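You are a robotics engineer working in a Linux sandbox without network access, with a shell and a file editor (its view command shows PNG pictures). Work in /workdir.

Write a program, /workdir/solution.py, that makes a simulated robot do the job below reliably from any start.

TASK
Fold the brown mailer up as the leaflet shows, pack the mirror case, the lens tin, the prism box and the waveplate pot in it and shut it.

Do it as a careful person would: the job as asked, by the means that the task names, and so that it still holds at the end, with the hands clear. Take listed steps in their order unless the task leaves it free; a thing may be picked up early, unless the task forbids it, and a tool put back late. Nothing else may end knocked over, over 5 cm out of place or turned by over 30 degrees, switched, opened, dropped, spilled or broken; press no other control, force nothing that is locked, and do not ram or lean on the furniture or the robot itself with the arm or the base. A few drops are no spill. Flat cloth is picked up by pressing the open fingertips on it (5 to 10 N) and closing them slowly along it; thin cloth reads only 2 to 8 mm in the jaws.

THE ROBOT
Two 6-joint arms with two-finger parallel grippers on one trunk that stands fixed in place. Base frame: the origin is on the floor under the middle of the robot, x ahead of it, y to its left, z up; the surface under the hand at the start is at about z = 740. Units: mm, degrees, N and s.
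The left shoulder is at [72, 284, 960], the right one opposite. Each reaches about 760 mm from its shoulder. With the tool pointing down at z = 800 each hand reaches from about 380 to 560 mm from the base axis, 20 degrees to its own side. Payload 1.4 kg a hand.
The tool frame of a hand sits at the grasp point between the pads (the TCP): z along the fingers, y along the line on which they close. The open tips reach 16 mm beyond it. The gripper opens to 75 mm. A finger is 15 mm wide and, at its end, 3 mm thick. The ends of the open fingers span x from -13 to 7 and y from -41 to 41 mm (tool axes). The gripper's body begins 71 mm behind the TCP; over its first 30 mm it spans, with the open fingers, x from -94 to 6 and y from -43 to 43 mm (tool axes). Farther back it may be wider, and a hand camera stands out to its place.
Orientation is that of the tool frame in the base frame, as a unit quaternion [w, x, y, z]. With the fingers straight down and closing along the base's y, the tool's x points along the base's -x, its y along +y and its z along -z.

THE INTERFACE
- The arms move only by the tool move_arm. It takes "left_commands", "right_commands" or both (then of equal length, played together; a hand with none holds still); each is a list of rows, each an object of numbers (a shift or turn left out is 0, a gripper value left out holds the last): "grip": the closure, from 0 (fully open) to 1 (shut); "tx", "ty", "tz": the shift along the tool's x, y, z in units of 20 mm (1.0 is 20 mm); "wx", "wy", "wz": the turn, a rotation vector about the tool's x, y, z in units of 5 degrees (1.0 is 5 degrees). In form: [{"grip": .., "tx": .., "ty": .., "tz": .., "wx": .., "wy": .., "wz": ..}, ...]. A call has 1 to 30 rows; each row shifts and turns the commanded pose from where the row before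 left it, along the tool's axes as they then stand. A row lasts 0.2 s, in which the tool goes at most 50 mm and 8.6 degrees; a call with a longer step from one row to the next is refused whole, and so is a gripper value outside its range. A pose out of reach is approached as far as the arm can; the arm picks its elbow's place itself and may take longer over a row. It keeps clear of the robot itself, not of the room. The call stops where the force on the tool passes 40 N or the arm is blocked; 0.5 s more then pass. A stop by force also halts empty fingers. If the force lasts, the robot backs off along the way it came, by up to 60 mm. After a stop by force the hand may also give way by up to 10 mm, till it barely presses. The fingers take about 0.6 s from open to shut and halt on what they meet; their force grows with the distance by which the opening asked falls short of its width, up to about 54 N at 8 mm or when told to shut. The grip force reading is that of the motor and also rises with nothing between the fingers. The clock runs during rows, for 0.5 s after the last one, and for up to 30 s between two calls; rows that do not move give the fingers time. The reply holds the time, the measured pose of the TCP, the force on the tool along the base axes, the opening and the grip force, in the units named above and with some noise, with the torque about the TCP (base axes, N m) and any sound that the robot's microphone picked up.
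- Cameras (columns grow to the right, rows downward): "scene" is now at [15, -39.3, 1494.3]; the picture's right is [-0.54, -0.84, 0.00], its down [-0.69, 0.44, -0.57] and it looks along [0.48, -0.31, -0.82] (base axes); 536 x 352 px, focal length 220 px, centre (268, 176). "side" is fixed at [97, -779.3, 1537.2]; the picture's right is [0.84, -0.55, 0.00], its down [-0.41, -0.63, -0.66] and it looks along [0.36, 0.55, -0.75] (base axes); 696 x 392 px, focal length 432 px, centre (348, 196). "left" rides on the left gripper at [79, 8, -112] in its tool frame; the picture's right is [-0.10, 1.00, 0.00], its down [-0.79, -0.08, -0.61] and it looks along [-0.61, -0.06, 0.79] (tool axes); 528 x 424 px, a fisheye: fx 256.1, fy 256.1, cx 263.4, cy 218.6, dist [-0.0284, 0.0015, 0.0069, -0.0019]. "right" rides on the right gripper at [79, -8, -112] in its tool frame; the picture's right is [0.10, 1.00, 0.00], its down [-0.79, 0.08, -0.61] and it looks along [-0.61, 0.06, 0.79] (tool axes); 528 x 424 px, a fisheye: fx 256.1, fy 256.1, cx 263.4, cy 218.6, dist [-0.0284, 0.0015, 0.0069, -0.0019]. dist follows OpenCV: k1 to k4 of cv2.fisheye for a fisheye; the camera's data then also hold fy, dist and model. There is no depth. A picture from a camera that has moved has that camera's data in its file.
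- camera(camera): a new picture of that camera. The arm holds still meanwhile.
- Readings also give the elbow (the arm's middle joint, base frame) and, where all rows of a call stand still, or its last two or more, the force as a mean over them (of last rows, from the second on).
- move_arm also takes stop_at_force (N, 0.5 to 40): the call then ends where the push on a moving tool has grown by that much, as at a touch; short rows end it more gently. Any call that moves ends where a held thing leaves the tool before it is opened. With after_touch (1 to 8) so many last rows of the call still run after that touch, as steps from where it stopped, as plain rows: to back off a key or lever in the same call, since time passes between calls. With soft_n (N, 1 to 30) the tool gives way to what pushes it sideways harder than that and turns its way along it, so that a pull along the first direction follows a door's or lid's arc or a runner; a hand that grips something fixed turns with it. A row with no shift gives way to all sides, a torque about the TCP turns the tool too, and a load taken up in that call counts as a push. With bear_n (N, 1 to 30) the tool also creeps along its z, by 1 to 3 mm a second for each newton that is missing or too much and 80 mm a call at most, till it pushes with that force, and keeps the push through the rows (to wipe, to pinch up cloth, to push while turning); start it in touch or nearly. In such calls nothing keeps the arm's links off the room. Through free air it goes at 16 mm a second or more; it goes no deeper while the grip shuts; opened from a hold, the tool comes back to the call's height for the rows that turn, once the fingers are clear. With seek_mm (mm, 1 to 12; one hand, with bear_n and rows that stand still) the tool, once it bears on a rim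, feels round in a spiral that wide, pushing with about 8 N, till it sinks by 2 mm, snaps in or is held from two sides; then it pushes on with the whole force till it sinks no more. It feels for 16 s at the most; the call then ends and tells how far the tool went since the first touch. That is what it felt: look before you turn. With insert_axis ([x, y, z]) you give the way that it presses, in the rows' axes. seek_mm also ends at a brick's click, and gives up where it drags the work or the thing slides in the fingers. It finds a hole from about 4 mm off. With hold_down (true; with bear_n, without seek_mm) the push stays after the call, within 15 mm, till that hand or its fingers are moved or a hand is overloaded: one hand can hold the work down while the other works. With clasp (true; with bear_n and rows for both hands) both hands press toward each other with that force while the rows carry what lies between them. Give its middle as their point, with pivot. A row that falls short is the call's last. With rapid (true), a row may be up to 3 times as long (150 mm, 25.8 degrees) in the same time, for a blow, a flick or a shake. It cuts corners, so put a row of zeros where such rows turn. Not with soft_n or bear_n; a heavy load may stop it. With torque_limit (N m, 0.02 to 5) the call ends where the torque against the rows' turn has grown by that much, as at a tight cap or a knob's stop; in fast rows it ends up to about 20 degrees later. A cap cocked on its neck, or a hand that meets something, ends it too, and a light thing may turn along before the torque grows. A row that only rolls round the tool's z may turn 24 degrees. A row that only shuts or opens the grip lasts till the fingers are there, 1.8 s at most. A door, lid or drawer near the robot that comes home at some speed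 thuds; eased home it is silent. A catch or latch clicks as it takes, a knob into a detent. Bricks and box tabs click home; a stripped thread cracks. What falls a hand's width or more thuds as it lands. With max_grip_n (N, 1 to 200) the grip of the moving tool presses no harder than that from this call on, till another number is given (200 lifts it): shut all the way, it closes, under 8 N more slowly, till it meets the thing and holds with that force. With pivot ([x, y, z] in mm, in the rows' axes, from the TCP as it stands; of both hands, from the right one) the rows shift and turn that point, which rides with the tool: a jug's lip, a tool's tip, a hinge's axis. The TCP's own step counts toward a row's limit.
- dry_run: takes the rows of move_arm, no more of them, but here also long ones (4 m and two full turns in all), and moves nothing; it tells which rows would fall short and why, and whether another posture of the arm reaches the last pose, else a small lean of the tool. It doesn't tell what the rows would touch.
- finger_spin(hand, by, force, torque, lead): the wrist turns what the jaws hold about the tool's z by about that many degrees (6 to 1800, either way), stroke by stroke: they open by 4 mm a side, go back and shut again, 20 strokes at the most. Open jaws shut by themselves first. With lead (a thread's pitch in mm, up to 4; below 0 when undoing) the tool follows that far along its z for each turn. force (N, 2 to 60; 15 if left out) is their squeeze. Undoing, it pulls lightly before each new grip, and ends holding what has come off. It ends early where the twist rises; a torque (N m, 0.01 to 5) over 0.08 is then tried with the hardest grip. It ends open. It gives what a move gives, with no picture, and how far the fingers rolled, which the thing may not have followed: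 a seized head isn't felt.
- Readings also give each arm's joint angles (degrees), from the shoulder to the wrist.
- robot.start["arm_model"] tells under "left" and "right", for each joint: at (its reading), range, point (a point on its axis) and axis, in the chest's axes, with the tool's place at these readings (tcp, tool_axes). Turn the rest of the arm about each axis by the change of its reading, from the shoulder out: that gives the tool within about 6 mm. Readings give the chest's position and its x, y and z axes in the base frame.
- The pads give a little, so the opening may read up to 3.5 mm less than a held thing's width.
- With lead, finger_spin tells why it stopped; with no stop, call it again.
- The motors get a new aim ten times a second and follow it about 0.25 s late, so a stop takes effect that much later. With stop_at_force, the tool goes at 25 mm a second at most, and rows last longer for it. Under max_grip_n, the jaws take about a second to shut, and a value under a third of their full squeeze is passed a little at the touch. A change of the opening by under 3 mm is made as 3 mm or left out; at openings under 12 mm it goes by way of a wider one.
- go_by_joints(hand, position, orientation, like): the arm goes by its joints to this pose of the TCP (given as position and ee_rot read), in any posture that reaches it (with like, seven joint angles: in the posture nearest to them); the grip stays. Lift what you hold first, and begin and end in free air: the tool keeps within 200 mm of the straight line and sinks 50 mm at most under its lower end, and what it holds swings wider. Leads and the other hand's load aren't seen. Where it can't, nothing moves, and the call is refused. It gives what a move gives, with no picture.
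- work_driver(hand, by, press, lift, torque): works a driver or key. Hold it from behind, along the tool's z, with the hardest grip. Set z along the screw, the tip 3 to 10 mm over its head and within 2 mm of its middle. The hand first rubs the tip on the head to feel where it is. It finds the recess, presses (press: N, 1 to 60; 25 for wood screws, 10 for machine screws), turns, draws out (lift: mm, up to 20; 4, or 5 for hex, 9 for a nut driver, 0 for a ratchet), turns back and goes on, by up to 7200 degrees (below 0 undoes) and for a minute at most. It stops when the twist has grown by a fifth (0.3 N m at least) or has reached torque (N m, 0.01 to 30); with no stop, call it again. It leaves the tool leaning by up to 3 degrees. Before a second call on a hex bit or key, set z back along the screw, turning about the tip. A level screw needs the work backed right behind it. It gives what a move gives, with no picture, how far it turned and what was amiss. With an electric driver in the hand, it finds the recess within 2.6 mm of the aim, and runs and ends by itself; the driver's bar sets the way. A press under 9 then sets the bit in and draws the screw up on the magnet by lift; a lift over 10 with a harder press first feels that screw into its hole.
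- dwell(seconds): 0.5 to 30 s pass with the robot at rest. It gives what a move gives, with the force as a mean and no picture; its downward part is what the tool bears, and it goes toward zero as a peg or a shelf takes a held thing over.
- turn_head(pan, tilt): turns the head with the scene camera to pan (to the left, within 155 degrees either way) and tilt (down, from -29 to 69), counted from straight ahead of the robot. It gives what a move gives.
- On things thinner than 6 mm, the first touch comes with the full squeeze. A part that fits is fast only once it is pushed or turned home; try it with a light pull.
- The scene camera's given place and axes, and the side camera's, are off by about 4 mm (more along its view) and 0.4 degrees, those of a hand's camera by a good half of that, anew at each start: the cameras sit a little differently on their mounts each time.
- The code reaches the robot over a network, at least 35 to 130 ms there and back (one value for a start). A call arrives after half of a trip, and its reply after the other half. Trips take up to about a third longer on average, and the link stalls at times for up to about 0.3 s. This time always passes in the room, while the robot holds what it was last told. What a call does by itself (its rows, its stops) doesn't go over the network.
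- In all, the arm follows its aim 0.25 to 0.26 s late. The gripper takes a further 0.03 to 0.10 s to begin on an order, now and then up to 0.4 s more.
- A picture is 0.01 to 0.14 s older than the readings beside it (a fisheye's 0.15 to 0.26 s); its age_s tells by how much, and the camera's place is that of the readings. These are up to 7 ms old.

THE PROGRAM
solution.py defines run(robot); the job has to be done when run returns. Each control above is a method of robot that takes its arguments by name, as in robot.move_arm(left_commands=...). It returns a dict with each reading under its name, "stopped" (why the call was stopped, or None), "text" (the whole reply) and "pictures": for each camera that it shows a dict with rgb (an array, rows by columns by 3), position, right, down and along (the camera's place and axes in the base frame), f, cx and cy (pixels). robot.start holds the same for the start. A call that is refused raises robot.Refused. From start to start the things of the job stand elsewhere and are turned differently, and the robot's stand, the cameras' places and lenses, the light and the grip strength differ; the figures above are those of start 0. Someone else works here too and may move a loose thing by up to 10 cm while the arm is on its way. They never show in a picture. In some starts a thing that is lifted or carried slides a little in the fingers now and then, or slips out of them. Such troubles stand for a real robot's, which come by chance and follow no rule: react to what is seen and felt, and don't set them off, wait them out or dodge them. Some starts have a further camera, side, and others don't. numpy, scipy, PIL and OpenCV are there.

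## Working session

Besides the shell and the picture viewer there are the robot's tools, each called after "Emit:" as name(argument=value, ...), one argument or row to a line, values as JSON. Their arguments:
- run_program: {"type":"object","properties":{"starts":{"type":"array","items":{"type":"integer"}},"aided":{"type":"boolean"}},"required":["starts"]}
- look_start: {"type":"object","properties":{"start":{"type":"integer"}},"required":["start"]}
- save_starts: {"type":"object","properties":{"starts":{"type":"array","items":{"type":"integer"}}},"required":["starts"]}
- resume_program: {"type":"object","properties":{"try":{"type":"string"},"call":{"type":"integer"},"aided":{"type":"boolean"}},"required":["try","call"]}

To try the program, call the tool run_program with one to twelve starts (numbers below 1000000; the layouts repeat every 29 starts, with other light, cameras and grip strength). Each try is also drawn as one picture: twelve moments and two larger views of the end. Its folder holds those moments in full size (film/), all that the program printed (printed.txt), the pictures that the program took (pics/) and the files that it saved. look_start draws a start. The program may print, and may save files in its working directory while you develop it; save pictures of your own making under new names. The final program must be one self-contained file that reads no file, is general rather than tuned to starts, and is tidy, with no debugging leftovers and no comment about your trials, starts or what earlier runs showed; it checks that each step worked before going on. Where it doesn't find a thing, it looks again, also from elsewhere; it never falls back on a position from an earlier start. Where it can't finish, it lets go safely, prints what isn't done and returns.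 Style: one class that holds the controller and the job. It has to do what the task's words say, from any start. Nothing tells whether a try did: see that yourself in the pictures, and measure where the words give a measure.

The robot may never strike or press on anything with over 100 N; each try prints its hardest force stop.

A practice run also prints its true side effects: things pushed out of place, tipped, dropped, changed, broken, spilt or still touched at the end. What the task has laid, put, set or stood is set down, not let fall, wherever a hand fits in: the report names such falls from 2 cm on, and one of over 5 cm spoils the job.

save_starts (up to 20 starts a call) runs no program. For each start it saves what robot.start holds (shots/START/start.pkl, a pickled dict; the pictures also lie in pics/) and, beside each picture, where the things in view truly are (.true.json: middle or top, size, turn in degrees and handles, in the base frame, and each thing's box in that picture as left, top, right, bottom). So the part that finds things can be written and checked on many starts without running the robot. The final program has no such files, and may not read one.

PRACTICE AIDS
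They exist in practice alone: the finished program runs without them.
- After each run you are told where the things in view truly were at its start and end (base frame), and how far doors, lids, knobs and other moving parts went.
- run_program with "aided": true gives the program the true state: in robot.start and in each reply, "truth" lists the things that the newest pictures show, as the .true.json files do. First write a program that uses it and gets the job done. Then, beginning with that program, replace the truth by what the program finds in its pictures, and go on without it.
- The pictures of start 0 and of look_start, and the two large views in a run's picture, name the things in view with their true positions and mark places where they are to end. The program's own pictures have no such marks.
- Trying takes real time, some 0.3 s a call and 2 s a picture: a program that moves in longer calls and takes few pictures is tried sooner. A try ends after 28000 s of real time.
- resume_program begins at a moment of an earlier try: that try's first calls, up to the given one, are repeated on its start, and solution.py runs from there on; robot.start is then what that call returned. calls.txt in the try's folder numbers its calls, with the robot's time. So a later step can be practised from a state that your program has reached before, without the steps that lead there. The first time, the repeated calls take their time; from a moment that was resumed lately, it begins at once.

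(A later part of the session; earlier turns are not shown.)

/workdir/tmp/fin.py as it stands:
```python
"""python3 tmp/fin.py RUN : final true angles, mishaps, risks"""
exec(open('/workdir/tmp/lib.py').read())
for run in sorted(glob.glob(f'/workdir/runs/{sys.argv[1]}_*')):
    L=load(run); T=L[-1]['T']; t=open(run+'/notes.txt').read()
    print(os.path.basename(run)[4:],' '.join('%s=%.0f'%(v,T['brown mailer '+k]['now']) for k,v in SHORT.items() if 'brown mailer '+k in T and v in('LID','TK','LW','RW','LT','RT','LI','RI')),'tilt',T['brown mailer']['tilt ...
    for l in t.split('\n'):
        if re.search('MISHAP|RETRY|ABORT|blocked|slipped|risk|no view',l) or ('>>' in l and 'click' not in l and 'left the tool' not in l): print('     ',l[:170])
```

Emit:
run_program(
  starts=[217,218,219,220,221,222,223,224],
  aided=true,
)

```text
start 217: the program ran to its end; ended at 1398 s after 697 calls; force stops 0; side effects: none; picture: runs/086_start217/film.png
truly, at the start (base frame, mm): brown mailer middle [361.0, -73.0, 741.0], turned -87.0 degrees; mirror case middle [383.0, 287.0, 749.0], turned 171.0 degrees; brown mailer inside top [365.0, -73.0, 743.0], turned -87.0 degrees; lens tin middle [254.0, 229.0, 749.0], turned -18.0 degrees; prism box middle [434.0, -528.0, 749.0], turned -136.0 degrees; waveplate pot middle [348.0, -389.0, 749.0], turned -166.0 degrees; brown mailer right outer wall middle [367.0, -213.0, 741.0], turned to 0.0 degrees (shut 90.0, open 0.0); brown mailer right wall top middle [369.0, -248.0, 741.0], turned to 0.0 degrees (shut 90.0, open 0.0); brown mailer right front ear middle [270.0, -212.0, 741.0], turned to -0.0 degrees (shut 90.0, open 0.0); brown mailer right inner wall middle [371.0, -282.0, 741.0], turned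 to 0.0 degrees (shut 90.0, open 0.0); brown mailer right back ear middle [464.0, -203.0, 741.0], turned to 0.0 degrees (shut 90.0, open 0.0); brown mailer front wall middle [263.0, -78.0, 741.0], turned to 0.0 degrees (shut 90.0, open 0.0); brown mailer left front ear middle [258.0, 57.0, 741.0], turned to -0.0 degrees (shut 90.0, open 0.0); brown mailer back wall middle [459.0, -68.0, 741.0], turned to -0.0 degrees (shut 90.0, open 0.0); brown mailer left outer wall middle [354.0, 67.0, 741.0], turned to 0.0 degrees (shut 90.0, open 0.0); brown mailer left wall top middle [353.0, 102.0, 741.0], turned to 0.0 degrees (shut 90.0, open 0.0)
truly, at the end (base frame, mm): brown mailer middle [380.0, -1.0, 741.0], turned -92.0 degrees; mirror case middle [417.0, -34.0, 752.0], turned 177.0 degrees; brown mailer inside top [384.0, -1.0, 743.0], turned -92.0 degrees; lens tin middle [421.0, 26.0, 752.0], turned 9.0 degrees; waveplate pot middle [358.0, -29.0, 752.0], turned -148.0 degrees; brown mailer right wall top middle [377.0, -106.0, 804.0], turned to 93.8 degrees (shut 90.0, open 0.0); brown mailer left wall top middle [383.0, 104.0, 804.0], turned to 93.8 degrees (shut 90.0, open 0.0); brown mailer left front ear middle [346.0, 105.0, 772.0], turned to 89.6 degrees (shut 90.0, open 0.0); brown mailer right front ear middle [340.0, -105.0, 772.0], turned to 89.6 degrees (shut 90.0, open 0.0); brown mailer right outer wall middle [377.0, -109.0, 773.0], turned to 89.6 degrees (shut 90.0, open 0.0); brown mailer left outer wall middle [383.0, 108.0, 773.0], turned to 89.6 degrees (shut 90.0, open 0.0); brown mailer right inner wall middle [378.0, -102.0, 773.0], turned to 85.5 degrees (shut 90.0, open 0.0); brown mailer right lid wing middle [377.0, -98.0, 779.0], turned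 to 89.1 degrees (shut 90.0, open 0.0)
truly, parts that move: brown mailer right outer wall turns from 90 (shut) to 0 (open) degrees: 0 at the start, 0 to 90.3 on the way, 89.6 at the end; brown mailer right wall top turns from 90 (shut) to 0 (open) degrees: 0 at the start, 0 to 98 on the way, 93.8 at the end; brown mailer right front ear turns from 90 (shut) to 0 (open) degrees: -0 at the start, -22.5 to 152.5 on the way, 89.6 at the end; brown mailer right inner wall turns from 90 (shut) to 0 (open) degrees: 0 at the start, 0 to 109.8 on the way, 85.5 at the end; brown mailer right back ear turns from 90 (shut) to 0 (open) degrees: 0 at the start, -23.3 to 146.7 on the way, 89.6 at the end; brown mailer front wall turns from 90 (shut) to 0 (open) degrees: 0 at the start, 0 to 144.5 on the way, 89.2 at the end; brown mailer left front ear turns from 90 (shut) to 0 (open) degrees: -0 at the start, -22.5 to 153 on the way, 89.6 at the end; brown mailer back wall turns from 90 (shut) to 0 (open) degrees: -0 at the start, -0 to 145.9 on the way, 91.2 at the end
Trying to loosen the walls: INJECTED lift_front_edge:835 loosen_walls:857 act:1953
Trying to stand the back wall up: INJECTED fold_back_wall:897 act:1953 (stop)
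Trying to stand the front wall up: INJECTED hold:733 fold_front_wall:903 act:1953 (stop)
Trying to fold the left ears in: INJECTED unpinch:775 release:780 pinch:756 take_hold:791 fold_ears:925 act:1953
Trying to raise the right side: INJECTED swing:535 withdraw:802 release:781 pinch:756 take_hold:791 raise_side:956 act:1953
Trying to fold the right wing: INJECTED swing:535 hold:731 fold_wing:1068 act:1953 (stop)
Trying to fold the tuck flap: INJECTED fold_tuck:1095 act:1953
Trying to pack the mirror case: INJECTED leave_box:1544 put_in:1579 act:1953 (stop)
Trying to pack the lens tin: INJECTED swing:535 pick:1404 put_in:1561 act:1953 (stop)
Trying to pack the lens tin: the lens tin is not in the fingers
DONE 697

start 218: the program ran to its end; ended at 1481 s after 737 calls; force stops 0; side effects: none; picture: runs/086_start218/film.png
truly, at the start (base frame, mm): brown mailer middle [349.0, 90.0, 741.0], turned -150.0 degrees; mirror case middle [260.0, 483.0, 749.0], turned -171.0 degrees; brown mailer inside top [351.0, 87.0, 743.0], turned -150.0 degrees; lens tin middle [407.0, 419.0, 749.0], turned 56.0 degrees; prism box middle [356.0, -328.0, 749.0], turned 31.0 degrees; waveplate pot middle [327.0, -242.0, 749.0], turned -72.0 degrees; brown mailer right back ear middle [280.0, -60.0, 741.0], turned to 0.0 degrees (shut 90.0, open 0.0); brown mailer right outer wall middle [227.0, 21.0, 741.0], turned to -0.0 degrees (shut 90.0, open 0.0); brown mailer right wall top middle [197.0, 4.0, 741.0], turned to -0.0 degrees (shut 90.0, open 0.0); brown mailer right lid wing middle [341.0, -140.0, 741.0], turned to 0.0 degrees (shut 90.0, open 0.0); brown mailer right inner wall middle [167.0, -13.0, 741.0], turned to -0.0 degrees (shut 90.0,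 open 0.0); brown mailer back wall middle [397.0, 5.0, 741.0], turned to -0.0 degrees (shut 90.0, open 0.0); brown mailer lid middle [445.0, -79.0, 741.0], turned to 0.0 degrees (shut 90.0, open 0.0); brown mailer right front ear middle [184.0, 108.0, 741.0], turned to -0.0 degrees (shut 90.0, open 0.0); brown mailer front wall middle [301.0, 175.0, 741.0], turned to 0.0 degrees (shut 90.0, open 0.0); brown mailer left front ear middle [418.0, 241.0, 741.0], turned to -0.0 degrees (shut 90.0, open 0.0)
truly, at the end (base frame, mm): brown mailer middle [383.0, -1.0, 741.0], turned -90.0 degrees; mirror case middle [418.0, -32.0, 752.0], turned 91.0 degrees; brown mailer inside top [387.0, -1.0, 743.0], turned -90.0 degrees; lens tin middle [421.0, 30.0, 752.0], turned 37.0 degrees; prism box middle [362.0, 32.0, 752.0], turned 1.0 degrees; waveplate pot middle [358.0, -34.0, 752.0], turned -81.0 degrees; brown mailer left wall top middle [382.0, 104.0, 804.0], turned to 93.1 degrees (shut 90.0, open 0.0); brown mailer right wall top middle [383.0, -106.0, 804.0], turned to 93.6 degrees (shut 90.0, open 0.0); brown mailer left front ear middle [345.0, 104.0, 772.0], turned to 89.6 degrees (shut 90.0, open 0.0); brown mailer right front ear middle [346.0, -106.0, 772.0], turned to 89.6 degrees (shut 90.0, open 0.0); brown mailer left outer wall middle [382.0, 108.0, 773.0], turned to 89.6 degrees (shut 90.0, open 0.0); brown mailer right outer wall middle [383.0, -109.0, 773.0], turned to 89.6 degrees (shut 90.0, open 0.0); brown mailer left inner wall middle [382.0, 100.0, 773.0], turned to 86.3 degrees (shut 90.0, open 0.0)
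truly, parts that move: brown mailer right back ear turns from 90 (shut) to 0 (open) degrees: 0 at the start, -23.7 to 143.7 on the way, 89.6 at the end; brown mailer right outer wall turns from 90 (shut) to 0 (open) degrees: -0 at the start, -0 to 89.8 on the way, 89.6 at the end; brown mailer right wall top turns from 90 (shut) to 0 (open) degrees: -0 at the start, -1.2 to 98 on the way, 93.6 at the end; brown mailer right lid wing turns from 90 (shut) to 0 (open) degrees: 0 at the start, 0 to 172 on the way, 99.2 at the end; brown mailer right inner wall turns from 90 (shut) to 0 (open) degrees: -0 at the start, -1.2 to 103.6 on the way, 85.7 at the end; brown mailer back wall turns from 90 (shut) to 0 (open) degrees: -0 at the start, -0 to 146.1 on the way, 91.2 at the end; brown mailer lid turns from 90 (shut) to 0 (open) degrees: 0 at the start, -38.3 to 90.9 on the way, 90.9 at the end; brown mailer right front ear turns from 90 (shut) to 0 (open) degrees: -0 at the start, -26.6 to 154.4 on the way, 89.6 at the end
Trying to stand the front wall up: INJECTED swing:535 home:625 fold_front_wall:915 act:1953 (stop)
Trying to fold the left ears in: INJECTED fold_ears:927 act:1953 (stop)
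Trying to fold the right ears in: INJECTED fold_ears:927 act:1953
Trying to raise the right side: INJECTED raise_side:960 act:1953 (stop)
Trying to fold the left wing: INJECTED fold_wing:1075 act:1953 (stop)
Trying to fold the right wing: INJECTED fold_wing:1071 act:1953 (stop)
Trying to pack the mirror case: INJECTED pick:1412 put_in:1561 act:1953 (stop)
Trying to pack the prism box: INJECTED leave_box:1544 put_in:1579 act:1953 (stop)
Trying to pack the waveplate pot: INJECTED bear:1429 put_in:1564 act:1953 (stop)
Trying to shut the lid: INJECTED guide:593 shut_lid:1122 act:1953
DONE 737

start 219: the program ran to its end; ended at 1310 s after 663 calls; force stops 0; side effects: none; picture: runs/086_start219/film.png
truly, at the start (base frame, mm): brown mailer middle [521.0, -100.0, 741.0], turned 131.0 degrees; mirror case middle [517.0, 205.0, 749.0], turned 67.0 degrees; brown mailer inside top [518.0, -103.0, 743.0], turned 131.0 degrees; lens tin middle [419.0, 303.0, 749.0], turned -155.0 degrees; prism box middle [378.0, -418.0, 749.0], turned -179.0 degrees; waveplate pot middle [542.0, -377.0, 749.0], turned -74.0 degrees; brown mailer tuck flap middle [304.0, -289.0, 741.0], turned to -0.0 degrees (shut 90.0, open 0.0); brown mailer lid middle [374.0, -228.0, 741.0], turned to 0.0 degrees (shut 90.0, open 0.0); brown mailer right inner wall middle [383.0, 58.0, 741.0], turned to 0.0 degrees (shut 90.0, open 0.0); brown mailer right lid wing middle [294.0, -138.0, 741.0], turned to 0.0 degrees (shut 90.0, open 0.0); brown mailer right wall top middle [406.0, 32.0, 741.0], turned to 0.0 degrees (shut 90.0, open 0.0); brown mailer right back ear middle [359.0, -62.0, 741.0], turned to 0.0 degrees (shut 90.0, open 0.0); brown mailer right outer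 wall middle [429.0, 5.0, 741.0], turned to 0.0 degrees (shut 90.0, open 0.0); brown mailer back wall middle [447.0, -165.0, 741.0], turned to -0.0 degrees (shut 90.0, open 0.0); brown mailer left lid wing middle [452.0, -320.0, 741.0], turned to 0.0 degrees (shut 90.0, open 0.0); brown mailer right front ear middle [505.0, 65.0, 741.0], turned to -0.0 degrees (shut 90.0, open 0.0)
truly, at the end (base frame, mm): brown mailer middle [377.0, 1.0, 741.0], turned -90.0 degrees; mirror case middle [413.0, -33.0, 752.0], turned 90.0 degrees; brown mailer inside top [381.0, 1.0, 743.0], turned -90.0 degrees; lens tin middle [416.0, 29.0, 752.0], turned -155.0 degrees; prism box middle [358.0, 35.0, 752.0], turned -180.0 degrees; waveplate pot middle [354.0, -30.0, 752.0], turned -65.0 degrees; brown mailer left wall top middle [377.0, 106.0, 804.0], turned to 93.6 degrees (shut 90.0, open 0.0); brown mailer right wall top middle [378.0, -104.0, 804.0], turned to 94.3 degrees (shut 90.0, open 0.0); brown mailer left front ear middle [340.0, 106.0, 772.0], turned to 89.6 degrees (shut 90.0, open 0.0); brown mailer right front ear middle [341.0, -104.0, 772.0], turned to 89.6 degrees (shut 90.0, open 0.0); brown mailer left outer wall middle [377.0, 110.0, 773.0], turned to 89.6 degrees (shut 90.0, open 0.0); brown mailer right outer wall middle [378.0, -107.0, 773.0], turned to 89.6 degrees (shut 90.0, open 0.0); brown mailer left inner wall middle [377.0, 103.0, 773.0], turned to 85.7 degrees (shut 90.0, open 0.0); brown mailer right inner wall middle [378.0, -100.0, 773.0], turned to 85.0 degrees (shut 90.0, open 0.0)
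truly, parts that move: brown mailer tuck flap turns from 90 (shut) to 0 (open) degrees: -0 at the start, -1.1 to 115.3 on the way, 88.4 at the end; brown mailer lid turns from 90 (shut) to 0 (open) degrees: 0 at the start, -37.9 to 91.2 on the way, 91.2 at the end; brown mailer right inner wall turns from 90 (shut) to 0 (open) degrees: 0 at the start, 0 to 108.9 on the way, 85 at the end; brown mailer right lid wing turns from 90 (shut) to 0 (open) degrees: 0 at the start, -1.4 to 172 on the way, 94.9 at the end; brown mailer right wall top turns from 90 (shut) to 0 (open) degrees: 0 at the start, 0 to 98.2 on the way, 94.3 at the end; brown mailer right back ear turns from 90 (shut) to 0 (open) degrees: 0 at the start, -23.7 to 148.2 on the way, 89.6 at the end; brown mailer right outer wall turns from 90 (shut) to 0 (open) degrees: 0 at the start, 0 to 89.9 on the way, 89.6 at the end; brown mailer back wall turns from 90 (shut) to 0 (open) degrees: -0 at the start, -0.1 to 146.1 on the way, 90.8 at the end
Trying to loosen the walls: INJECTED lift_front_edge:841 loosen_walls:857 act:1953 (stop)
Trying to fold the right ears in: INJECTED unpinch:774 release:780 pinch:756 take_hold:791 fold_ears:925 act:1953
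Trying to roll the left side in: INJECTED roll_side:1022 act:1953
Trying to roll the right side in: INJECTED swing:535 pinch:761 take_hold:791 roll_side:1005 act:1953 (stop)
Trying to fold the left wing: INJECTED swing:535 withdraw:802 fold_wing:1078 act:1953
Trying to fold the right wing: INJECTED swing:535 hold:731 fold_wing:1068 act:1953 (stop)
Trying to fold the tuck flap: INJECTED hold:733 hold_wall:1054 fold_tuck:1089 act:1953
DONE 663

start 220: the program ran to its end; ended at 1352 s after 670 calls; force stops 1, the hardest at 40 N; side effects: none; picture: runs/086_start220/film.png
truly, at the start (base frame, mm): brown mailer middle [387.0, -51.0, 741.0], turned -102.0 degrees; mirror case middle [407.0, 279.0, 749.0], turned -20.0 degrees; brown mailer inside top [391.0, -52.0, 743.0], turned -102.0 degrees; lens tin middle [580.0, 131.0, 749.0], turned -86.0 degrees; prism box middle [534.0, -320.0, 749.0], turned -11.0 degrees; waveplate pot middle [546.0, -396.0, 749.0], turned 139.0 degrees; brown mailer left front ear middle [322.0, 102.0, 741.0], turned to -0.0 degrees (shut 90.0, open 0.0); brown mailer front wall middle [292.0, -30.0, 741.0], turned to 0.0 degrees (shut 90.0, open 0.0); brown mailer left outer wall middle [417.0, 86.0, 741.0], turned to 0.0 degrees (shut 90.0, open 0.0); brown mailer left wall top middle [425.0, 120.0, 741.0], turned to 0.0 degrees (shut 90.0, open 0.0); brown mailer left inner wall middle [432.0, 154.0, 741.0], turned to 0.0 degrees (shut 90.0, open 0.0); brown mailer right front ear middle [264.0, -162.0, 741.0], turned to -0.0 degrees (shut 90.0, open 0.0); brown mailer left back ear middle [511.0, 60.0, 741.0], turned to 0.0 degrees (shut 90.0, open 0.0); brown mailer back wall middle [483.0, -72.0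, 741.0], turned to -0.0 degrees (shut 90.0, open 0.0); brown mailer right outer wall middle [357.0, -188.0, 741.0], turned to 0.0 degrees (shut 90.0, open 0.0); brown mailer right inner wall middle [343.0, -255.0, 741.0], turned to 0.0 degrees (shut 90.0, open 0.0)
truly, at the end (base frame, mm): brown mailer middle [369.0, 16.0, 742.0], turned -78.0 degrees; mirror case middle [413.0, -6.0, 752.0], turned 12.0 degrees; brown mailer inside top [373.0, 17.0, 743.0], turned -78.0 degrees; lens tin middle [401.0, 54.0, 752.0], turned -55.0 degrees; prism box middle [344.0, 45.0, 752.0], turned 14.0 degrees; waveplate pot middle [355.0, -20.0, 752.0], turned 165.0 degrees; brown mailer left wall top middle [347.0, 119.0, 805.0], turned to 82.3 degrees (shut 90.0, open 0.0); brown mailer left outer wall middle [346.0, 122.0, 773.0], turned to 89.6 degrees (shut 90.0, open 0.0); brown mailer left front ear middle [311.0, 111.0, 772.0], turned to 89.6 degrees (shut 90.0, open 0.0); brown mailer left inner wall middle [347.0, 115.0, 774.0], turned to 96.9 degrees (shut 90.0, open 0.0); brown mailer left lid wing middle [348.0, 111.0, 779.0], turned to 89.4 degrees (shut 90.0, open 0.0); brown mailer left back ear middle [382.0, 127.0, 771.0], turned to 89.6 degrees (shut 90.0, open 0.0); brown mailer right front ear middle [355.0, -94.0, 772.0], turned to 89.6 degrees (shut 90.0, open 0.0)
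truly, parts that move: brown mailer left front ear turns from 90 (shut) to 0 (open) degrees: -0 at the start, -19.1 to 152.7 on the way, 89.6 at the end; brown mailer front wall turns from 90 (shut) to 0 (open) degrees: 0 at the start, 0 to 143.2 on the way, 89.3 at the end; brown mailer left outer wall turns from 90 (shut) to 0 (open) degrees: 0 at the start, 0 to 90 on the way, 89.6 at the end; brown mailer left wall top turns from 90 (shut) to 0 (open) degrees: 0 at the start, -0.1 to 97.9 on the way, 82.3 at the end; brown mailer left inner wall turns from 90 (shut) to 0 (open) degrees: 0 at the start, 0 to 110.9 on the way, 96.9 at the end; brown mailer right front ear turns from 90 (shut) to 0 (open) degrees: -0 at the start, -19.1 to 150.7 on the way, 89.6 at the end; brown mailer left back ear turns from 90 (shut) to 0 (open) degrees: 0 at the start, -20.7 to 146.4 on the way, 89.6 at the end; brown mailer back wall turns from 90 (shut) to 0 (open) degrees: -0 at the start, -0 to 145 on the way, 90.7 at the end
Trying to fold the left ears in: INJECTED fold_ears:933 act:1953 (stop)
Trying to raise the left side: INJECTED raise_side:963 act:1953 (stop)
Trying to roll the left side in: INJECTED roll_side:1034 act:1953
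Trying to roll the right side in: INJECTED roll_side:1036 act:1953 (stop)
Trying to fold the right wing: INJECTED fold_wing:1071 act:1953
Trying to pack the lens tin: INJECTED rise:748 let_go:1438 put_in:1578 act:1953 (stop)
Trying to shut the lid: INJECTED guide:593 shut_lid:1122 act:1953 (stop)
DONE 670

start 221: the program ran to its end; ended at 1374 s after 725 calls; force stops 1, the hardest at 40 N; side effects: none; picture: runs/086_start221/film.png
truly, at the start (base frame, mm): brown mailer middle [404.0, -1.0, 741.0], turned -136.0 degrees; mirror case middle [502.0, 282.0, 749.0], turned -100.0 degrees; brown mailer inside top [407.0, -4.0, 743.0], turned -136.0 degrees; lens tin middle [655.0, 394.0, 749.0], turned 68.0 degrees; prism box middle [348.0, -338.0, 749.0], turned -42.0 degrees; waveplate pot middle [549.0, -366.0, 749.0], turned 75.0 degrees; brown mailer right wall top middle [279.0, -123.0, 741.0], turned to 0.0 degrees (shut 90.0, open 0.0); brown mailer right inner wall middle [254.0, -147.0, 741.0], turned to 0.0 degrees (shut 90.0, open 0.0); brown mailer right outer wall middle [304.0, -99.0, 741.0], turned to 0.0 degrees (shut 90.0, open 0.0); brown mailer right back ear middle [375.0, -165.0, 741.0], turned to 0.0 degrees (shut 90.0, open 0.0); brown mailer right front ear middle [240.0, -26.0, 741.0], turned to -0.0 degrees (shut 90.0, open 0.0); brown mailer right lid wing middle [454.0, -226.0, 741.0], turned to 0.0 degrees (shut 90.0, open 0.0); brown mailer back wall middle [472.0, -72.0, 741.0], turned to -0.0 degrees (shut 90.0, open 0.0); brown mailer front wall middle [336.0, 69.0, 741.0], turned to 0.0 degrees (shut 90.0, open 0.0); brown mailer lid middle [540.0, -141.0, 741.0], turned to 0.0 degrees (shut 90.0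, open 0.0); brown mailer tuck flap middle [604.0, -207.0, 741.0], turned to -0.0 degrees (shut 90.0, open 0.0)
truly, at the end (base frame, mm): brown mailer middle [392.0, 11.0, 741.0], turned -86.0 degrees; mirror case middle [430.0, -19.0, 752.0], turned -87.0 degrees; brown mailer inside top [396.0, 11.0, 743.0], turned -86.0 degrees; lens tin middle [424.0, 41.0, 752.0], turned 62.0 degrees; prism box middle [369.0, 43.0, 752.0], turned 5.0 degrees; waveplate pot middle [370.0, -21.0, 752.0], turned 84.0 degrees; brown mailer left wall top middle [383.0, 116.0, 804.0], turned to 94.2 degrees (shut 90.0, open 0.0); brown mailer left front ear middle [347.0, 113.0, 772.0], turned to 89.6 degrees (shut 90.0, open 0.0); brown mailer left outer wall middle [383.0, 119.0, 773.0], turned to 89.6 degrees (shut 90.0, open 0.0); brown mailer left inner wall middle [384.0, 112.0, 773.0], turned to 85.2 degrees (shut 90.0, open 0.0); brown mailer left lid wing middle [384.0, 106.0, 779.0], turned to 94.3 degrees (shut 90.0, open 0.0); brown mailer right wall top middle [400.0, -94.0, 804.0], turned to 93.3 degrees (shut 90.0, open 0.0); brown mailer right front ear middle [363.0, -97.0, 772.0], turned to 89.6 degrees (shut 90.0, open 0.0); brown mailer left back ear middle [419.0, 118.0, 771.0], turned to 89.6 degrees (shut 90.0, open 0.0)
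truly, parts that move: brown mailer right wall top turns from 90 (shut) to 0 (open) degrees: 0 at the start, -1.6 to 98.2 on the way, 93.3 at the end; brown mailer right inner wall turns from 90 (shut) to 0 (open) degrees: 0 at the start, -1.6 to 110 on the way, 86 at the end; brown mailer right outer wall turns from 90 (shut) to 0 (open) degrees: 0 at the start, 0 to 90.4 on the way, 89.6 at the end; brown mailer right back ear turns from 90 (shut) to 0 (open) degrees: 0 at the start, -26 to 146.1 on the way, 89.6 at the end; brown mailer right front ear turns from 90 (shut) to 0 (open) degrees: -0 at the start, -24.2 to 150.4 on the way, 89.6 at the end; brown mailer right lid wing turns from 90 (shut) to 0 (open) degrees: 0 at the start, 0 to 172 on the way, 94.9 at the end; brown mailer back wall turns from 90 (shut) to 0 (open) degrees: -0 at the start, -0 to 146.9 on the way, 91.2 at the end; brown mailer front wall turns from 90 (shut) to 0 (open) degrees: 0 at the start, 0 to 145.1 on the way, 89.2 at the end
Trying to loosen the walls: INJECTED lift_front_edge:835 loosen_walls:857 act:1953
Trying to raise the left side: INJECTED swing:535 pinch:761 take_hold:791 raise_side:956 act:1953 (stop)
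Trying to square the back wall: INJECTED square_back_wall:979 act:1953
Trying to roll the left side in: INJECTED roll_side:1034 act:1953
Trying to fold the right wing: INJECTED hold:733 fold_wing:1068 act:1953 (stop)
Trying to pack the mirror case: INJECTED bear:1429 put_in:1564 act:1953 (stop)
Trying to pack the prism box: the prism box is not in the fingers
Trying to pack the waveplate pot: INJECTED pick:1414 put_in:1561 act:1953 (stop)
Trying to shut the lid: INJECTED shut_lid:1128 act:1953 (stop)
DONE 725

start 222: the program ran to its end; ended at 1309 s after 648 calls; force stops 0; side effects: none; picture: runs/086_start222/film.png
truly, at the start (base frame, mm): brown mailer middle [425.0, -120.0, 741.0], turned -41.0 degrees; mirror case middle [375.0, 221.0, 749.0], turned 93.0 degrees; brown mailer inside top [427.0, -117.0, 743.0], turned -41.0 degrees; lens tin middle [273.0, 229.0, 749.0], turned -122.0 degrees; prism box middle [358.0, -388.0, 749.0], turned -140.0 degrees; waveplate pot middle [349.0, -499.0, 749.0], turned -19.0 degrees; brown mailer front wall middle [361.0, -194.0, 741.0], turned to 0.0 degrees (shut 90.0, open 0.0); brown mailer right front ear middle [464.0, -281.0, 741.0], turned to -0.0 degrees (shut 90.0, open 0.0); brown mailer left inner wall middle [266.0, 16.0, 741.0], turned to 0.0 degrees (shut 90.0, open 0.0); brown mailer left wall top middle [292.0, -6.0, 741.0], turned to 0.0 degrees (shut 90.0, open 0.0); brown mailer right outer wall middle [531.0, -211.0, 741.0], turned to 0.0 degrees (shut 90.0, open 0.0); brown mailer left outer wall middle [318.0, -29.0, 741.0], turned to 0.0 degrees (shut 90.0, open 0.0); brown mailer left back ear middle [385.0, 42.0, 741.0], turned to 0.0 degrees (shut 90.0, open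 0.0); brown mailer right wall top middle [558.0, -233.0, 741.0], turned to 0.0 degrees (shut 90.0, open 0.0); brown mailer left front ear middle [259.0, -106.0, 741.0], turned to -0.0 degrees (shut 90.0, open 0.0); brown mailer right inner wall middle [584.0, -256.0, 741.0], turned to 0.0 degrees (shut 90.0, open 0.0)
truly, at the end (base frame, mm): brown mailer middle [378.0, -1.0, 741.0], turned -90.0 degrees; mirror case middle [414.0, -30.0, 752.0], turned 91.0 degrees; brown mailer inside top [382.0, -1.0, 743.0], turned -90.0 degrees; lens tin middle [418.0, 30.0, 752.0], turned -89.0 degrees; prism box middle [358.0, 32.0, 752.0], turned -179.0 degrees; brown mailer left wall top middle [377.0, 105.0, 805.0], turned to 81.7 degrees (shut 90.0, open 0.0); brown mailer right wall top middle [378.0, -106.0, 804.0], turned to 94.9 degrees (shut 90.0, open 0.0); brown mailer left front ear middle [340.0, 104.0, 772.0], turned to 89.6 degrees (shut 90.0, open 0.0); brown mailer right front ear middle [341.0, -106.0, 772.0], turned to 89.6 degrees (shut 90.0, open 0.0); brown mailer left outer wall middle [377.0, 108.0, 773.0], turned to 89.6 degrees (shut 90.0, open 0.0); brown mailer right outer wall middle [378.0, -109.0, 773.0], turned to 89.6 degrees (shut 90.0, open 0.0); brown mailer left inner wall middle [377.0, 101.0, 774.0], turned to 97.6 degrees (shut 90.0, open 0.0)
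truly, parts that move: brown mailer front wall turns from 90 (shut) to 0 (open) degrees: 0 at the start, -0.1 to 142.2 on the way, 89.3 at the end; brown mailer right front ear turns from 90 (shut) to 0 (open) degrees: -0 at the start, -15.7 to 151.7 on the way, 89.6 at the end; brown mailer left inner wall turns from 90 (shut) to 0 (open) degrees: 0 at the start, -1 to 103.2 on the way, 97.6 at the end; brown mailer left wall top turns from 90 (shut) to 0 (open) degrees: 0 at the start, -1 to 98.2 on the way, 81.7 at the end; brown mailer right outer wall turns from 90 (shut) to 0 (open) degrees: 0 at the start, 0 to 90.3 on the way, 89.6 at the end; brown mailer left outer wall turns from 90 (shut) to 0 (open) degrees: 0 at the start, 0 to 90.3 on the way, 89.6 at the end; brown mailer left back ear turns from 90 (shut) to 0 (open) degrees: 0 at the start, -19.3 to 144.4 on the way, 89.6 at the end; brown mailer right wall top turns from 90 (shut) to 0 (open) degrees: 0 at the start, -0.1 to 99 on the way, 94.9 at the end
Trying to loosen the walls: INJECTED lift_front_edge:835 loosen_walls:857 act:1953
Trying to stand the front wall up: INJECTED hold:733 fold_front_wall:903 act:1953 (stop)
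Trying to fold the left ears in: INJECTED pinch:763 take_hold:791 fold_ears:925 act:1953 (stop)
Trying to raise the left side: INJECTED raise_side:969 act:1953
Trying to raise the right side: INJECTED pinch:762 take_hold:791 raise_side:956 act:1953 (stop)
Trying to fold the right wing: INJECTED fold_wing:1075 act:1953 (stop)
Trying to fold the tuck flap: INJECTED swing:535 hold:731 hold_wall:1054 fold_tuck:1089 act:1953
Trying to shut the lid: INJECTED swing:535 home:625 shut_lid:1133 act:1953 (stop)
DONE 648

start 223: the program ran to its end; ended at 1263 s after 628 calls; force stops 0; side effects: none; picture: runs/086_start223/film.png
truly, at the start (base frame, mm): brown mailer middle [364.0, -62.0, 741.0], turned -54.0 degrees; mirror case middle [394.0, 328.0, 749.0], turned 173.0 degrees; brown mailer inside top [367.0, -60.0, 743.0], turned -54.0 degrees; lens tin middle [286.0, 230.0, 749.0], turned -67.0 degrees; prism box middle [385.0, -384.0, 749.0], turned 19.0 degrees; waveplate pot middle [467.0, -535.0, 749.0], turned 10.0 degrees; brown mailer left outer wall middle [281.0, 51.0, 741.0], turned to 0.0 degrees (shut 90.0, open 0.0); brown mailer left wall top middle [261.0, 79.0, 741.0], turned to 0.0 degrees (shut 90.0, open 0.0); brown mailer right front ear middle [365.0, -228.0, 741.0], turned to -0.0 degrees (shut 90.0, open 0.0); brown mailer left inner wall middle [240.0, 106.0, 741.0], turned to 0.0 degrees (shut 90.0, open 0.0); brown mailer left front ear middle [206.0, -11.0, 741.0], turned to -0.0 degrees (shut 90.0, open 0.0); brown mailer left back ear middle [362.0, 104.0, 741.0], turned to 0.0 degrees (shut 90.0, open 0.0); brown mailer front wall middle [285.0, -120.0, 741.0], turned to 0.0 degrees (shut 90.0, open 0.0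); brown mailer right outer wall middle [447.0, -175.0, 741.0], turned to 0.0 degrees (shut 90.0, open 0.0); brown mailer right wall top middle [467.0, -203.0, 741.0], turned to 0.0 degrees (shut 90.0, open 0.0); brown mailer right inner wall middle [487.0, -231.0, 741.0], turned to 0.0 degrees (shut 90.0, open 0.0)
truly, at the end (base frame, mm): brown mailer middle [380.0, -1.0, 741.0], turned -90.0 degrees; mirror case middle [415.0, -33.0, 752.0], turned 179.0 degrees; brown mailer inside top [384.0, -1.0, 743.0], turned -90.0 degrees; lens tin middle [420.0, 28.0, 752.0], turned -20.0 degrees; waveplate pot middle [354.0, -34.0, 752.0], turned 40.0 degrees; brown mailer right wall top middle [380.0, -106.0, 804.0], turned to 94.9 degrees (shut 90.0, open 0.0); brown mailer left wall top middle [380.0, 104.0, 804.0], turned to 91.8 degrees (shut 90.0, open 0.0); brown mailer right front ear middle [343.0, -106.0, 772.0], turned to 89.6 degrees (shut 90.0, open 0.0); brown mailer left front ear middle [343.0, 104.0, 772.0], turned to 89.6 degrees (shut 90.0, open 0.0); brown mailer right outer wall middle [380.0, -109.0, 773.0], turned to 89.6 degrees (shut 90.0, open 0.0); brown mailer left outer wall middle [380.0, 108.0, 773.0], turned to 89.6 degrees (shut 90.0, open 0.0); brown mailer right inner wall middle [380.0, -103.0, 773.0], turned to 85.4 degrees (shut 90.0, open 0.0)
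truly, parts that move: brown mailer left outer wall turns from 90 (shut) to 0 (open) degrees: 0 at the start, 0 to 89.8 on the way, 89.6 at the end; brown mailer left wall top turns from 90 (shut) to 0 (open) degrees: 0 at the start, -1.1 to 98.2 on the way, 91.8 at the end; brown mailer right front ear turns from 90 (shut) to 0 (open) degrees: -0 at the start, -17.5 to 149.7 on the way, 89.6 at the end; brown mailer left inner wall turns from 90 (shut) to 0 (open) degrees: 0 at the start, -1.2 to 104 on the way, 87.5 at the end; brown mailer left front ear turns from 90 (shut) to 0 (open) degrees: -0 at the start, -17.5 to 149.7 on the way, 89.6 at the end; brown mailer left back ear turns from 90 (shut) to 0 (open) degrees: 0 at the start, -20.3 to 148.2 on the way, 89.6 at the end; brown mailer front wall turns from 90 (shut) to 0 (open) degrees: 0 at the start, 0 to 142.7 on the way, 89.3 at the end; brown mailer right outer wall turns from 90 (shut) to 0 (open) degrees: 0 at the start, 0 to 90.3 on the way, 89.6 at the end
Trying to stand the front wall up: INJECTED hold:733 fold_front_wall:903 act:1953
Trying to raise the right side: INJECTED raise_side:960 act:1953 (stop)
Trying to fold the left wing: INJECTED swing:535 withdraw:802 fold_wing:1078 act:1953 (stop)
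Trying to pack the lens tin: INJECTED bear:1429 put_in:1570 act:1953 (stop)
Trying to shut the lid: INJECTED rise:748 press_lid:1142 shut_lid:1132 act:1953 (stop)
DONE 628

start 224: the program ran to its end; ended at 575 s after 305 calls; force stops 2, the hardest at 40 N; side effects: none; picture: runs/086_start224/film.png
truly, at the start (base frame, mm): brown mailer middle [408.0, -152.0, 741.0], turned -72.0 degrees; mirror case middle [411.0, 222.0, 749.0], turned 22.0 degrees; brown mailer inside top [412.0, -151.0, 743.0], turned -72.0 degrees; lens tin middle [597.0, 184.0, 749.0], turned 139.0 degrees; prism box middle [395.0, -542.0, 749.0], turned -140.0 degrees; waveplate pot middle [651.0, -539.0, 749.0], turned 104.0 degrees; brown mailer right front ear middle [357.0, -310.0, 741.0], turned to -0.0 degrees (shut 90.0, open 0.0); brown mailer left front ear middle [275.0, -52.0, 741.0], turned to -0.0 degrees (shut 90.0, open 0.0); brown mailer left inner wall middle [345.0, 48.0, 741.0], turned to 0.0 degrees (shut 90.0, open 0.0); brown mailer left wall top middle [356.0, 15.0, 741.0], turned to 0.0 degrees (shut 90.0, open 0.0); brown mailer right outer wall middle [450.0, -285.0, 741.0], turned to 0.0 degrees (shut 90.0, open 0.0); brown mailer left outer wall middle [366.0, -18.0, 741.0], turned to 0.0 degrees (shut 90.0, open 0.0); brown mailer front wall middle [315.0, -181.0, 741.0], turned to 0.0 degrees (shut 90.0, open 0.0); brown mailer right wall top middle [461.0, -319.0, 741.0], turned to 0.0 degrees (shut 90.0, open 0.0); brown mailer right inner wall middle [471.0, -351.0, 741.0], turned to 0.0 degrees (shut 90.0, open 0.0); brown mailer right back ear middle [541.0, -251.0, 741.0], turned to 0.0 degrees (shut 90.0, open 0.0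)
truly, at the end (base frame, mm): brown mailer middle [366.0, 181.0, 741.0], turned -10.0 degrees; mirror case middle [378.0, 432.0, 749.0], turned 23.0 degrees; brown mailer inside top [367.0, 185.0, 743.0], turned -10.0 degrees; lens tin middle [485.0, 413.0, 749.0], turned 166.0 degrees; prism box middle [395.0, -542.0, 749.0], turned -140.0 degrees; waveplate pot middle [493.0, -461.0, 749.0], turned 105.0 degrees; brown mailer left lid wing middle [260.0, 268.0, 836.0], turned to -1.2 degrees (shut 90.0, open 0.0); brown mailer left back ear middle [249.0, 291.0, 763.0], turned to 0.8 degrees (shut 90.0, open 0.0); brown mailer tuck flap middle [373.0, 217.0, 909.0], turned to -66.9 degrees (shut 90.0, open 0.0); brown mailer lid middle [378.0, 247.0, 835.0], turned to 86.3 degrees (shut 90.0, open 0.0); brown mailer back wall middle [382.0, 268.0, 764.0], turned to 45.5 degrees (shut 90.0, open 0.0); brown mailer left wall top middle [194.0, 212.0, 741.0], turned to 0.7 degrees (shut 90.0, open 0.0); brown mailer left inner wall middle [161.0, 218.0, 742.0], turned to 0.9 degrees (shut 90.0, open 0.0); brown mailer left outer wall middle [229.0, 206.0, 741.0], turned to -0.3 degrees (shut 90.0, open 0.0); brown mailer right lid wing middle [497.0, 225.0, 836.0], turned to -1.2 degrees (shut 90.0, open 0.0); brown mailer right back ear middle [515.0, 243.0, 763.0], turned to 0.1 degrees (shut 90.0, open 0.0)
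truly, parts that move: brown mailer right front ear turns from 90 (shut) to 0 (open) degrees: -0 at the start, -0.1 to -0 on the way, -0 at the end; brown mailer left front ear turns from 90 (shut) to 0 (open) degrees: -0 at the start, -0 to 0.7 on the way, 0.6 at the end; brown mailer left inner wall turns from 90 (shut) to 0 (open) degrees: 0 at the start, -1.5 to 1.1 on the way, 0.9 at the end; brown mailer left wall top turns from 90 (shut) to 0 (open) degrees: 0 at the start, -1.6 to 1 on the way, 0.7 at the end; brown mailer right outer wall turns from 90 (shut) to 0 (open) degrees: 0 at the start, -0.1 to 0.8 on the way, 0 at the end; brown mailer left outer wall turns from 90 (shut) to 0 (open) degrees: 0 at the start, -0.3 to 2.9 on the way, -0.3 at the end; brown mailer front wall turns from 90 (shut) to 0 (open) degrees: 0 at the start, 0 to 61.7 on the way, 27.1 at the end; brown mailer right wall top turns from 90 (shut) to 0 (open) degrees: 0 at the start, 0 to 0 on the way, 0 at the end
Trying to stand the back wall up: INJECTED hold:733 fold_back_wall:884 act:1953 (stop)
Trying to stand the back wall up: stopped in row 4 (right hand): the force on the tool passed its limit at 40 N (the readings are from after the stop); the commanded pose is now the measured one
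Trying to stand the front wall up: stopped in row 4 (left hand): the force on the tool passed its limit at 40 N (the readings are from after the stop); the commanded pose is now the measured one
Trying to stand the front wall up: the mailer cannot be held down
Trying to stand the front wall up: the mailer cannot be held down
Trying to stand the front wall up: the mailer cannot be held down
ABORT #303 RuntimeError('could not stand the front wall up') go:1888
```

```bash
cd /workdir; python3 tmp/fin.py 086 | grep -v "INJECTED\|RETRY\|risk" | cut -c1-200; echo; awk '/== state 3/{f=1} f' runs/086_start224/notes.txt | cut -c1-220 | head -40
```

```text
start217 LID=91 TK=89 LT=94 LI=86 RT=94 RI=86 LW=95 RW=89 tilt 0
      MISHAP pack the lens tin: the lens tin is not in the fingers #550 d=-1,1,-1
start218 LID=91 TK=89 LT=93 LI=86 RT=94 RI=86 LW=100 RW=99 tilt 0
start219 LID=91 TK=88 LT=94 LI=86 RT=94 RI=85 LW=100 RW=95 tilt 0
       >> 343 left hand out of reach, approached as far as the arm can: row 1 (row 1: the arm would meet the other arm; short by 5.0 mm and 0.0 degrees)
       >> 344 left hand out of reach, approached as far as the arm can: row 1 (row 1: the arm would meet the other arm; short by 9.0 mm and 1.0 degrees)
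start220 LID=91 TK=88 LT=82 LI=97 RT=95 RI=84 LW=89 RW=100 tilt 0
       >> 366 stopped in row 2 (left hand): the force on the tool passed its limit at 40 N (the readings are from after the stop); the commanded pose is now the measured one
start221 LID=91 TK=89 LT=94 LI=85 RT=93 RI=86 LW=94 RW=95 tilt 0
       >> 337 stopped in row 2 (left hand): the force on the tool passed its limit at 40 N (the readings are from after the stop); the commanded pose is now the measured one
      MISHAP pack the prism box: the prism box is not in the fingers #540 d=-0,-1,1
start222 LID=91 TK=89 LT=82 LI=98 RT=95 RI=85 LW=94 RW=99 tilt 0
start223 LID=91 TK=89 LT=92 LI=88 RT=95 RI=85 LW=100 RW=94 tilt 0
start224 LID=86 TK=-67 LT=1 LI=1 RT=0 RI=0 LW=-1 RW=-1 tilt 0
       >> 185 stopped in row 4 (right hand): the force on the tool passed its limit at 40 N (the readings are from after the stop); the commanded pose is now the measured one
      MISHAP stand the back wall up: stopped in row 4 (right hand): the force on the tool passed its limit at 40 N (the readings are from after the stop); the commanded pose is
       >> 213 stopped in row 4 (left hand): the force on the tool passed its limit at 40 N (the readings are from after the stop); the commanded pose is now the measured one
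      MISHAP stand the front wall up: stopped in row 4 (left hand): the force on the tool passed its limit at 40 N (the readings are from after the stop); the commanded pose is
      MISHAP stand the front wall up: the mailer cannot be held down #240 d=0,-4,0 BW=55 LID=97
      MISHAP stand the front wall up: the mailer cannot be held down #266 d=-1,-4,0 BW=55 LID=96
      MISHAP stand the front wall up: the mailer cannot be held down #292 d=0,-6,1 BW=55 LID=97
      ABORT #303 RuntimeError('could not stand the front wall up') go:1888

== state 3 loosen the walls call 161
MISHAP stand the back wall up: INJECTED hold:733 fold_back_wall:884 act:1953 (stop) #166 d=-6,1,-1 tilt 1
 fit 0.93 w14611/785/634 FW~30(28) BW~4(7) LID~2(-1) #178 d=0,0,0 tilt 1
RETRY stand the back wall up #178
 fit 0.92 FW~33(28) BW~5(7) #183 d=0,1,-0
 >> 185 stopped in row 4 (right hand): the force on the tool passed its limit at 40 N (the readings are from after the stop); the commanded pose is now the measured one
MISHAP stand the back wall up: stopped in row 4 (right hand): the force on the tool passed its limit at 40 N (the readings are from after the stop); the commanded pose is now the measured one #185 d=-4,-0,-1 tilt 3 BW=5 
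 fit 0.92 w14560/891/694 FW~29(28) BW~3(7) LID~5(-0) #197 d=-1,0,-1 tilt 1 BW=7 LID=0 TK=8 LO=0
RETRY stand the back wall up #197
 fit 0.92 FW~33(28) BW~5(7) #202 d=-0,0,-1
BW 130 #205 d=-0,1,-1 BW=57 LID=137 TK=-137 LW=-2 RW=-2 | l [1 -2 62] e[1 -39 20] F[0 -2 5] w2.2
BW max #208 d=-1,22,-2 BW=71 | l [-1 6 47] e[-1 -18 19] F[-3 1 12] w1.8
BW rest #210 d=-0,174,-1 BW=46 LID=132 TK=-130
 fit 0.81 w8591/15834/10083/1678/1737/4501 FW~25(28) BW~83(46) LID~21(132) #211 d=3,-0,-0
== state 4 stand the back wall up call 211
 ! swing left risk 9231.2 ends [-34 -41]
 >> 213 stopped in row 4 (left hand): the force on the tool passed its limit at 40 N (the readings are from after the stop); the commanded pose is now the measured one
MISHAP stand the front wall up: stopped in row 4 (left hand): the force on the tool passed its limit at 40 N (the readings are from after the stop); the commanded pose is now the measured one #213 d=-47,32,0 BW=71 LID=13
 ! swing left risk 111.3 ends [-40 143]
 fit 0.82 w1897/1600/1358/2028/1598/1375 FW~22(27) BW~83(46) LID~23(86) #225 d=2,-3,0 BW=46 LID=86 TK=-71 LT=1
RETRY stand the front wall up #225
 ! swing left risk 45794.3 ends [143 -50]
 fit 0.92 BW~88(71) #229 d=1,-2,0 BW=71 LID=135
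 ! swing left risk 6248.5 ends [-47 -40]
 fit 0.90 BW~88(71) #234 d=1,-3,0
 ! swing left risk 3302.1 ends [-44 -37]
 fit 0.90 BW~89(71) #239 d=2,-2,-0
MISHAP stand the front wall up: the mailer cannot be held down #240 d=0,-4,0 BW=55 LID=97
 fit 0.80 w1982/1640/1459/1911/1658/1478 FW~21(27) BW~84(46) LID~24(86) #251 d=3,-4,0 BW=46 LID=86 TK=-68
RETRY stand the front wall up #251
 ! swing left risk 65977.0 ends [133 -52]
 fit 0.89 BW~88(71) #255 d=2,-3,0 BW=71 LID=135
 ! swing left risk 2989.2 ends [-44 -37]
 fit 0.90 BW~89(71) #260 d=2,-3,-0
 ! swing left risk 1802.2 ends [-40 -34]
 fit 0.89 BW~89(71) #265 d=2,-3,-0
MISHAP stand the front wall up: the mailer cannot be held down #266 d=-1,-4,0 BW=55 LID=96
 fit 0.82 w1938/1483/1276/1789/1512/1318 FW~21(27) BW~83(46) LID~25(86) #277 d=3,-3,0 BW=46 LID=86
RETRY stand the front wall up #277
 ! swing left risk 66097.5 ends [123 -52]
```

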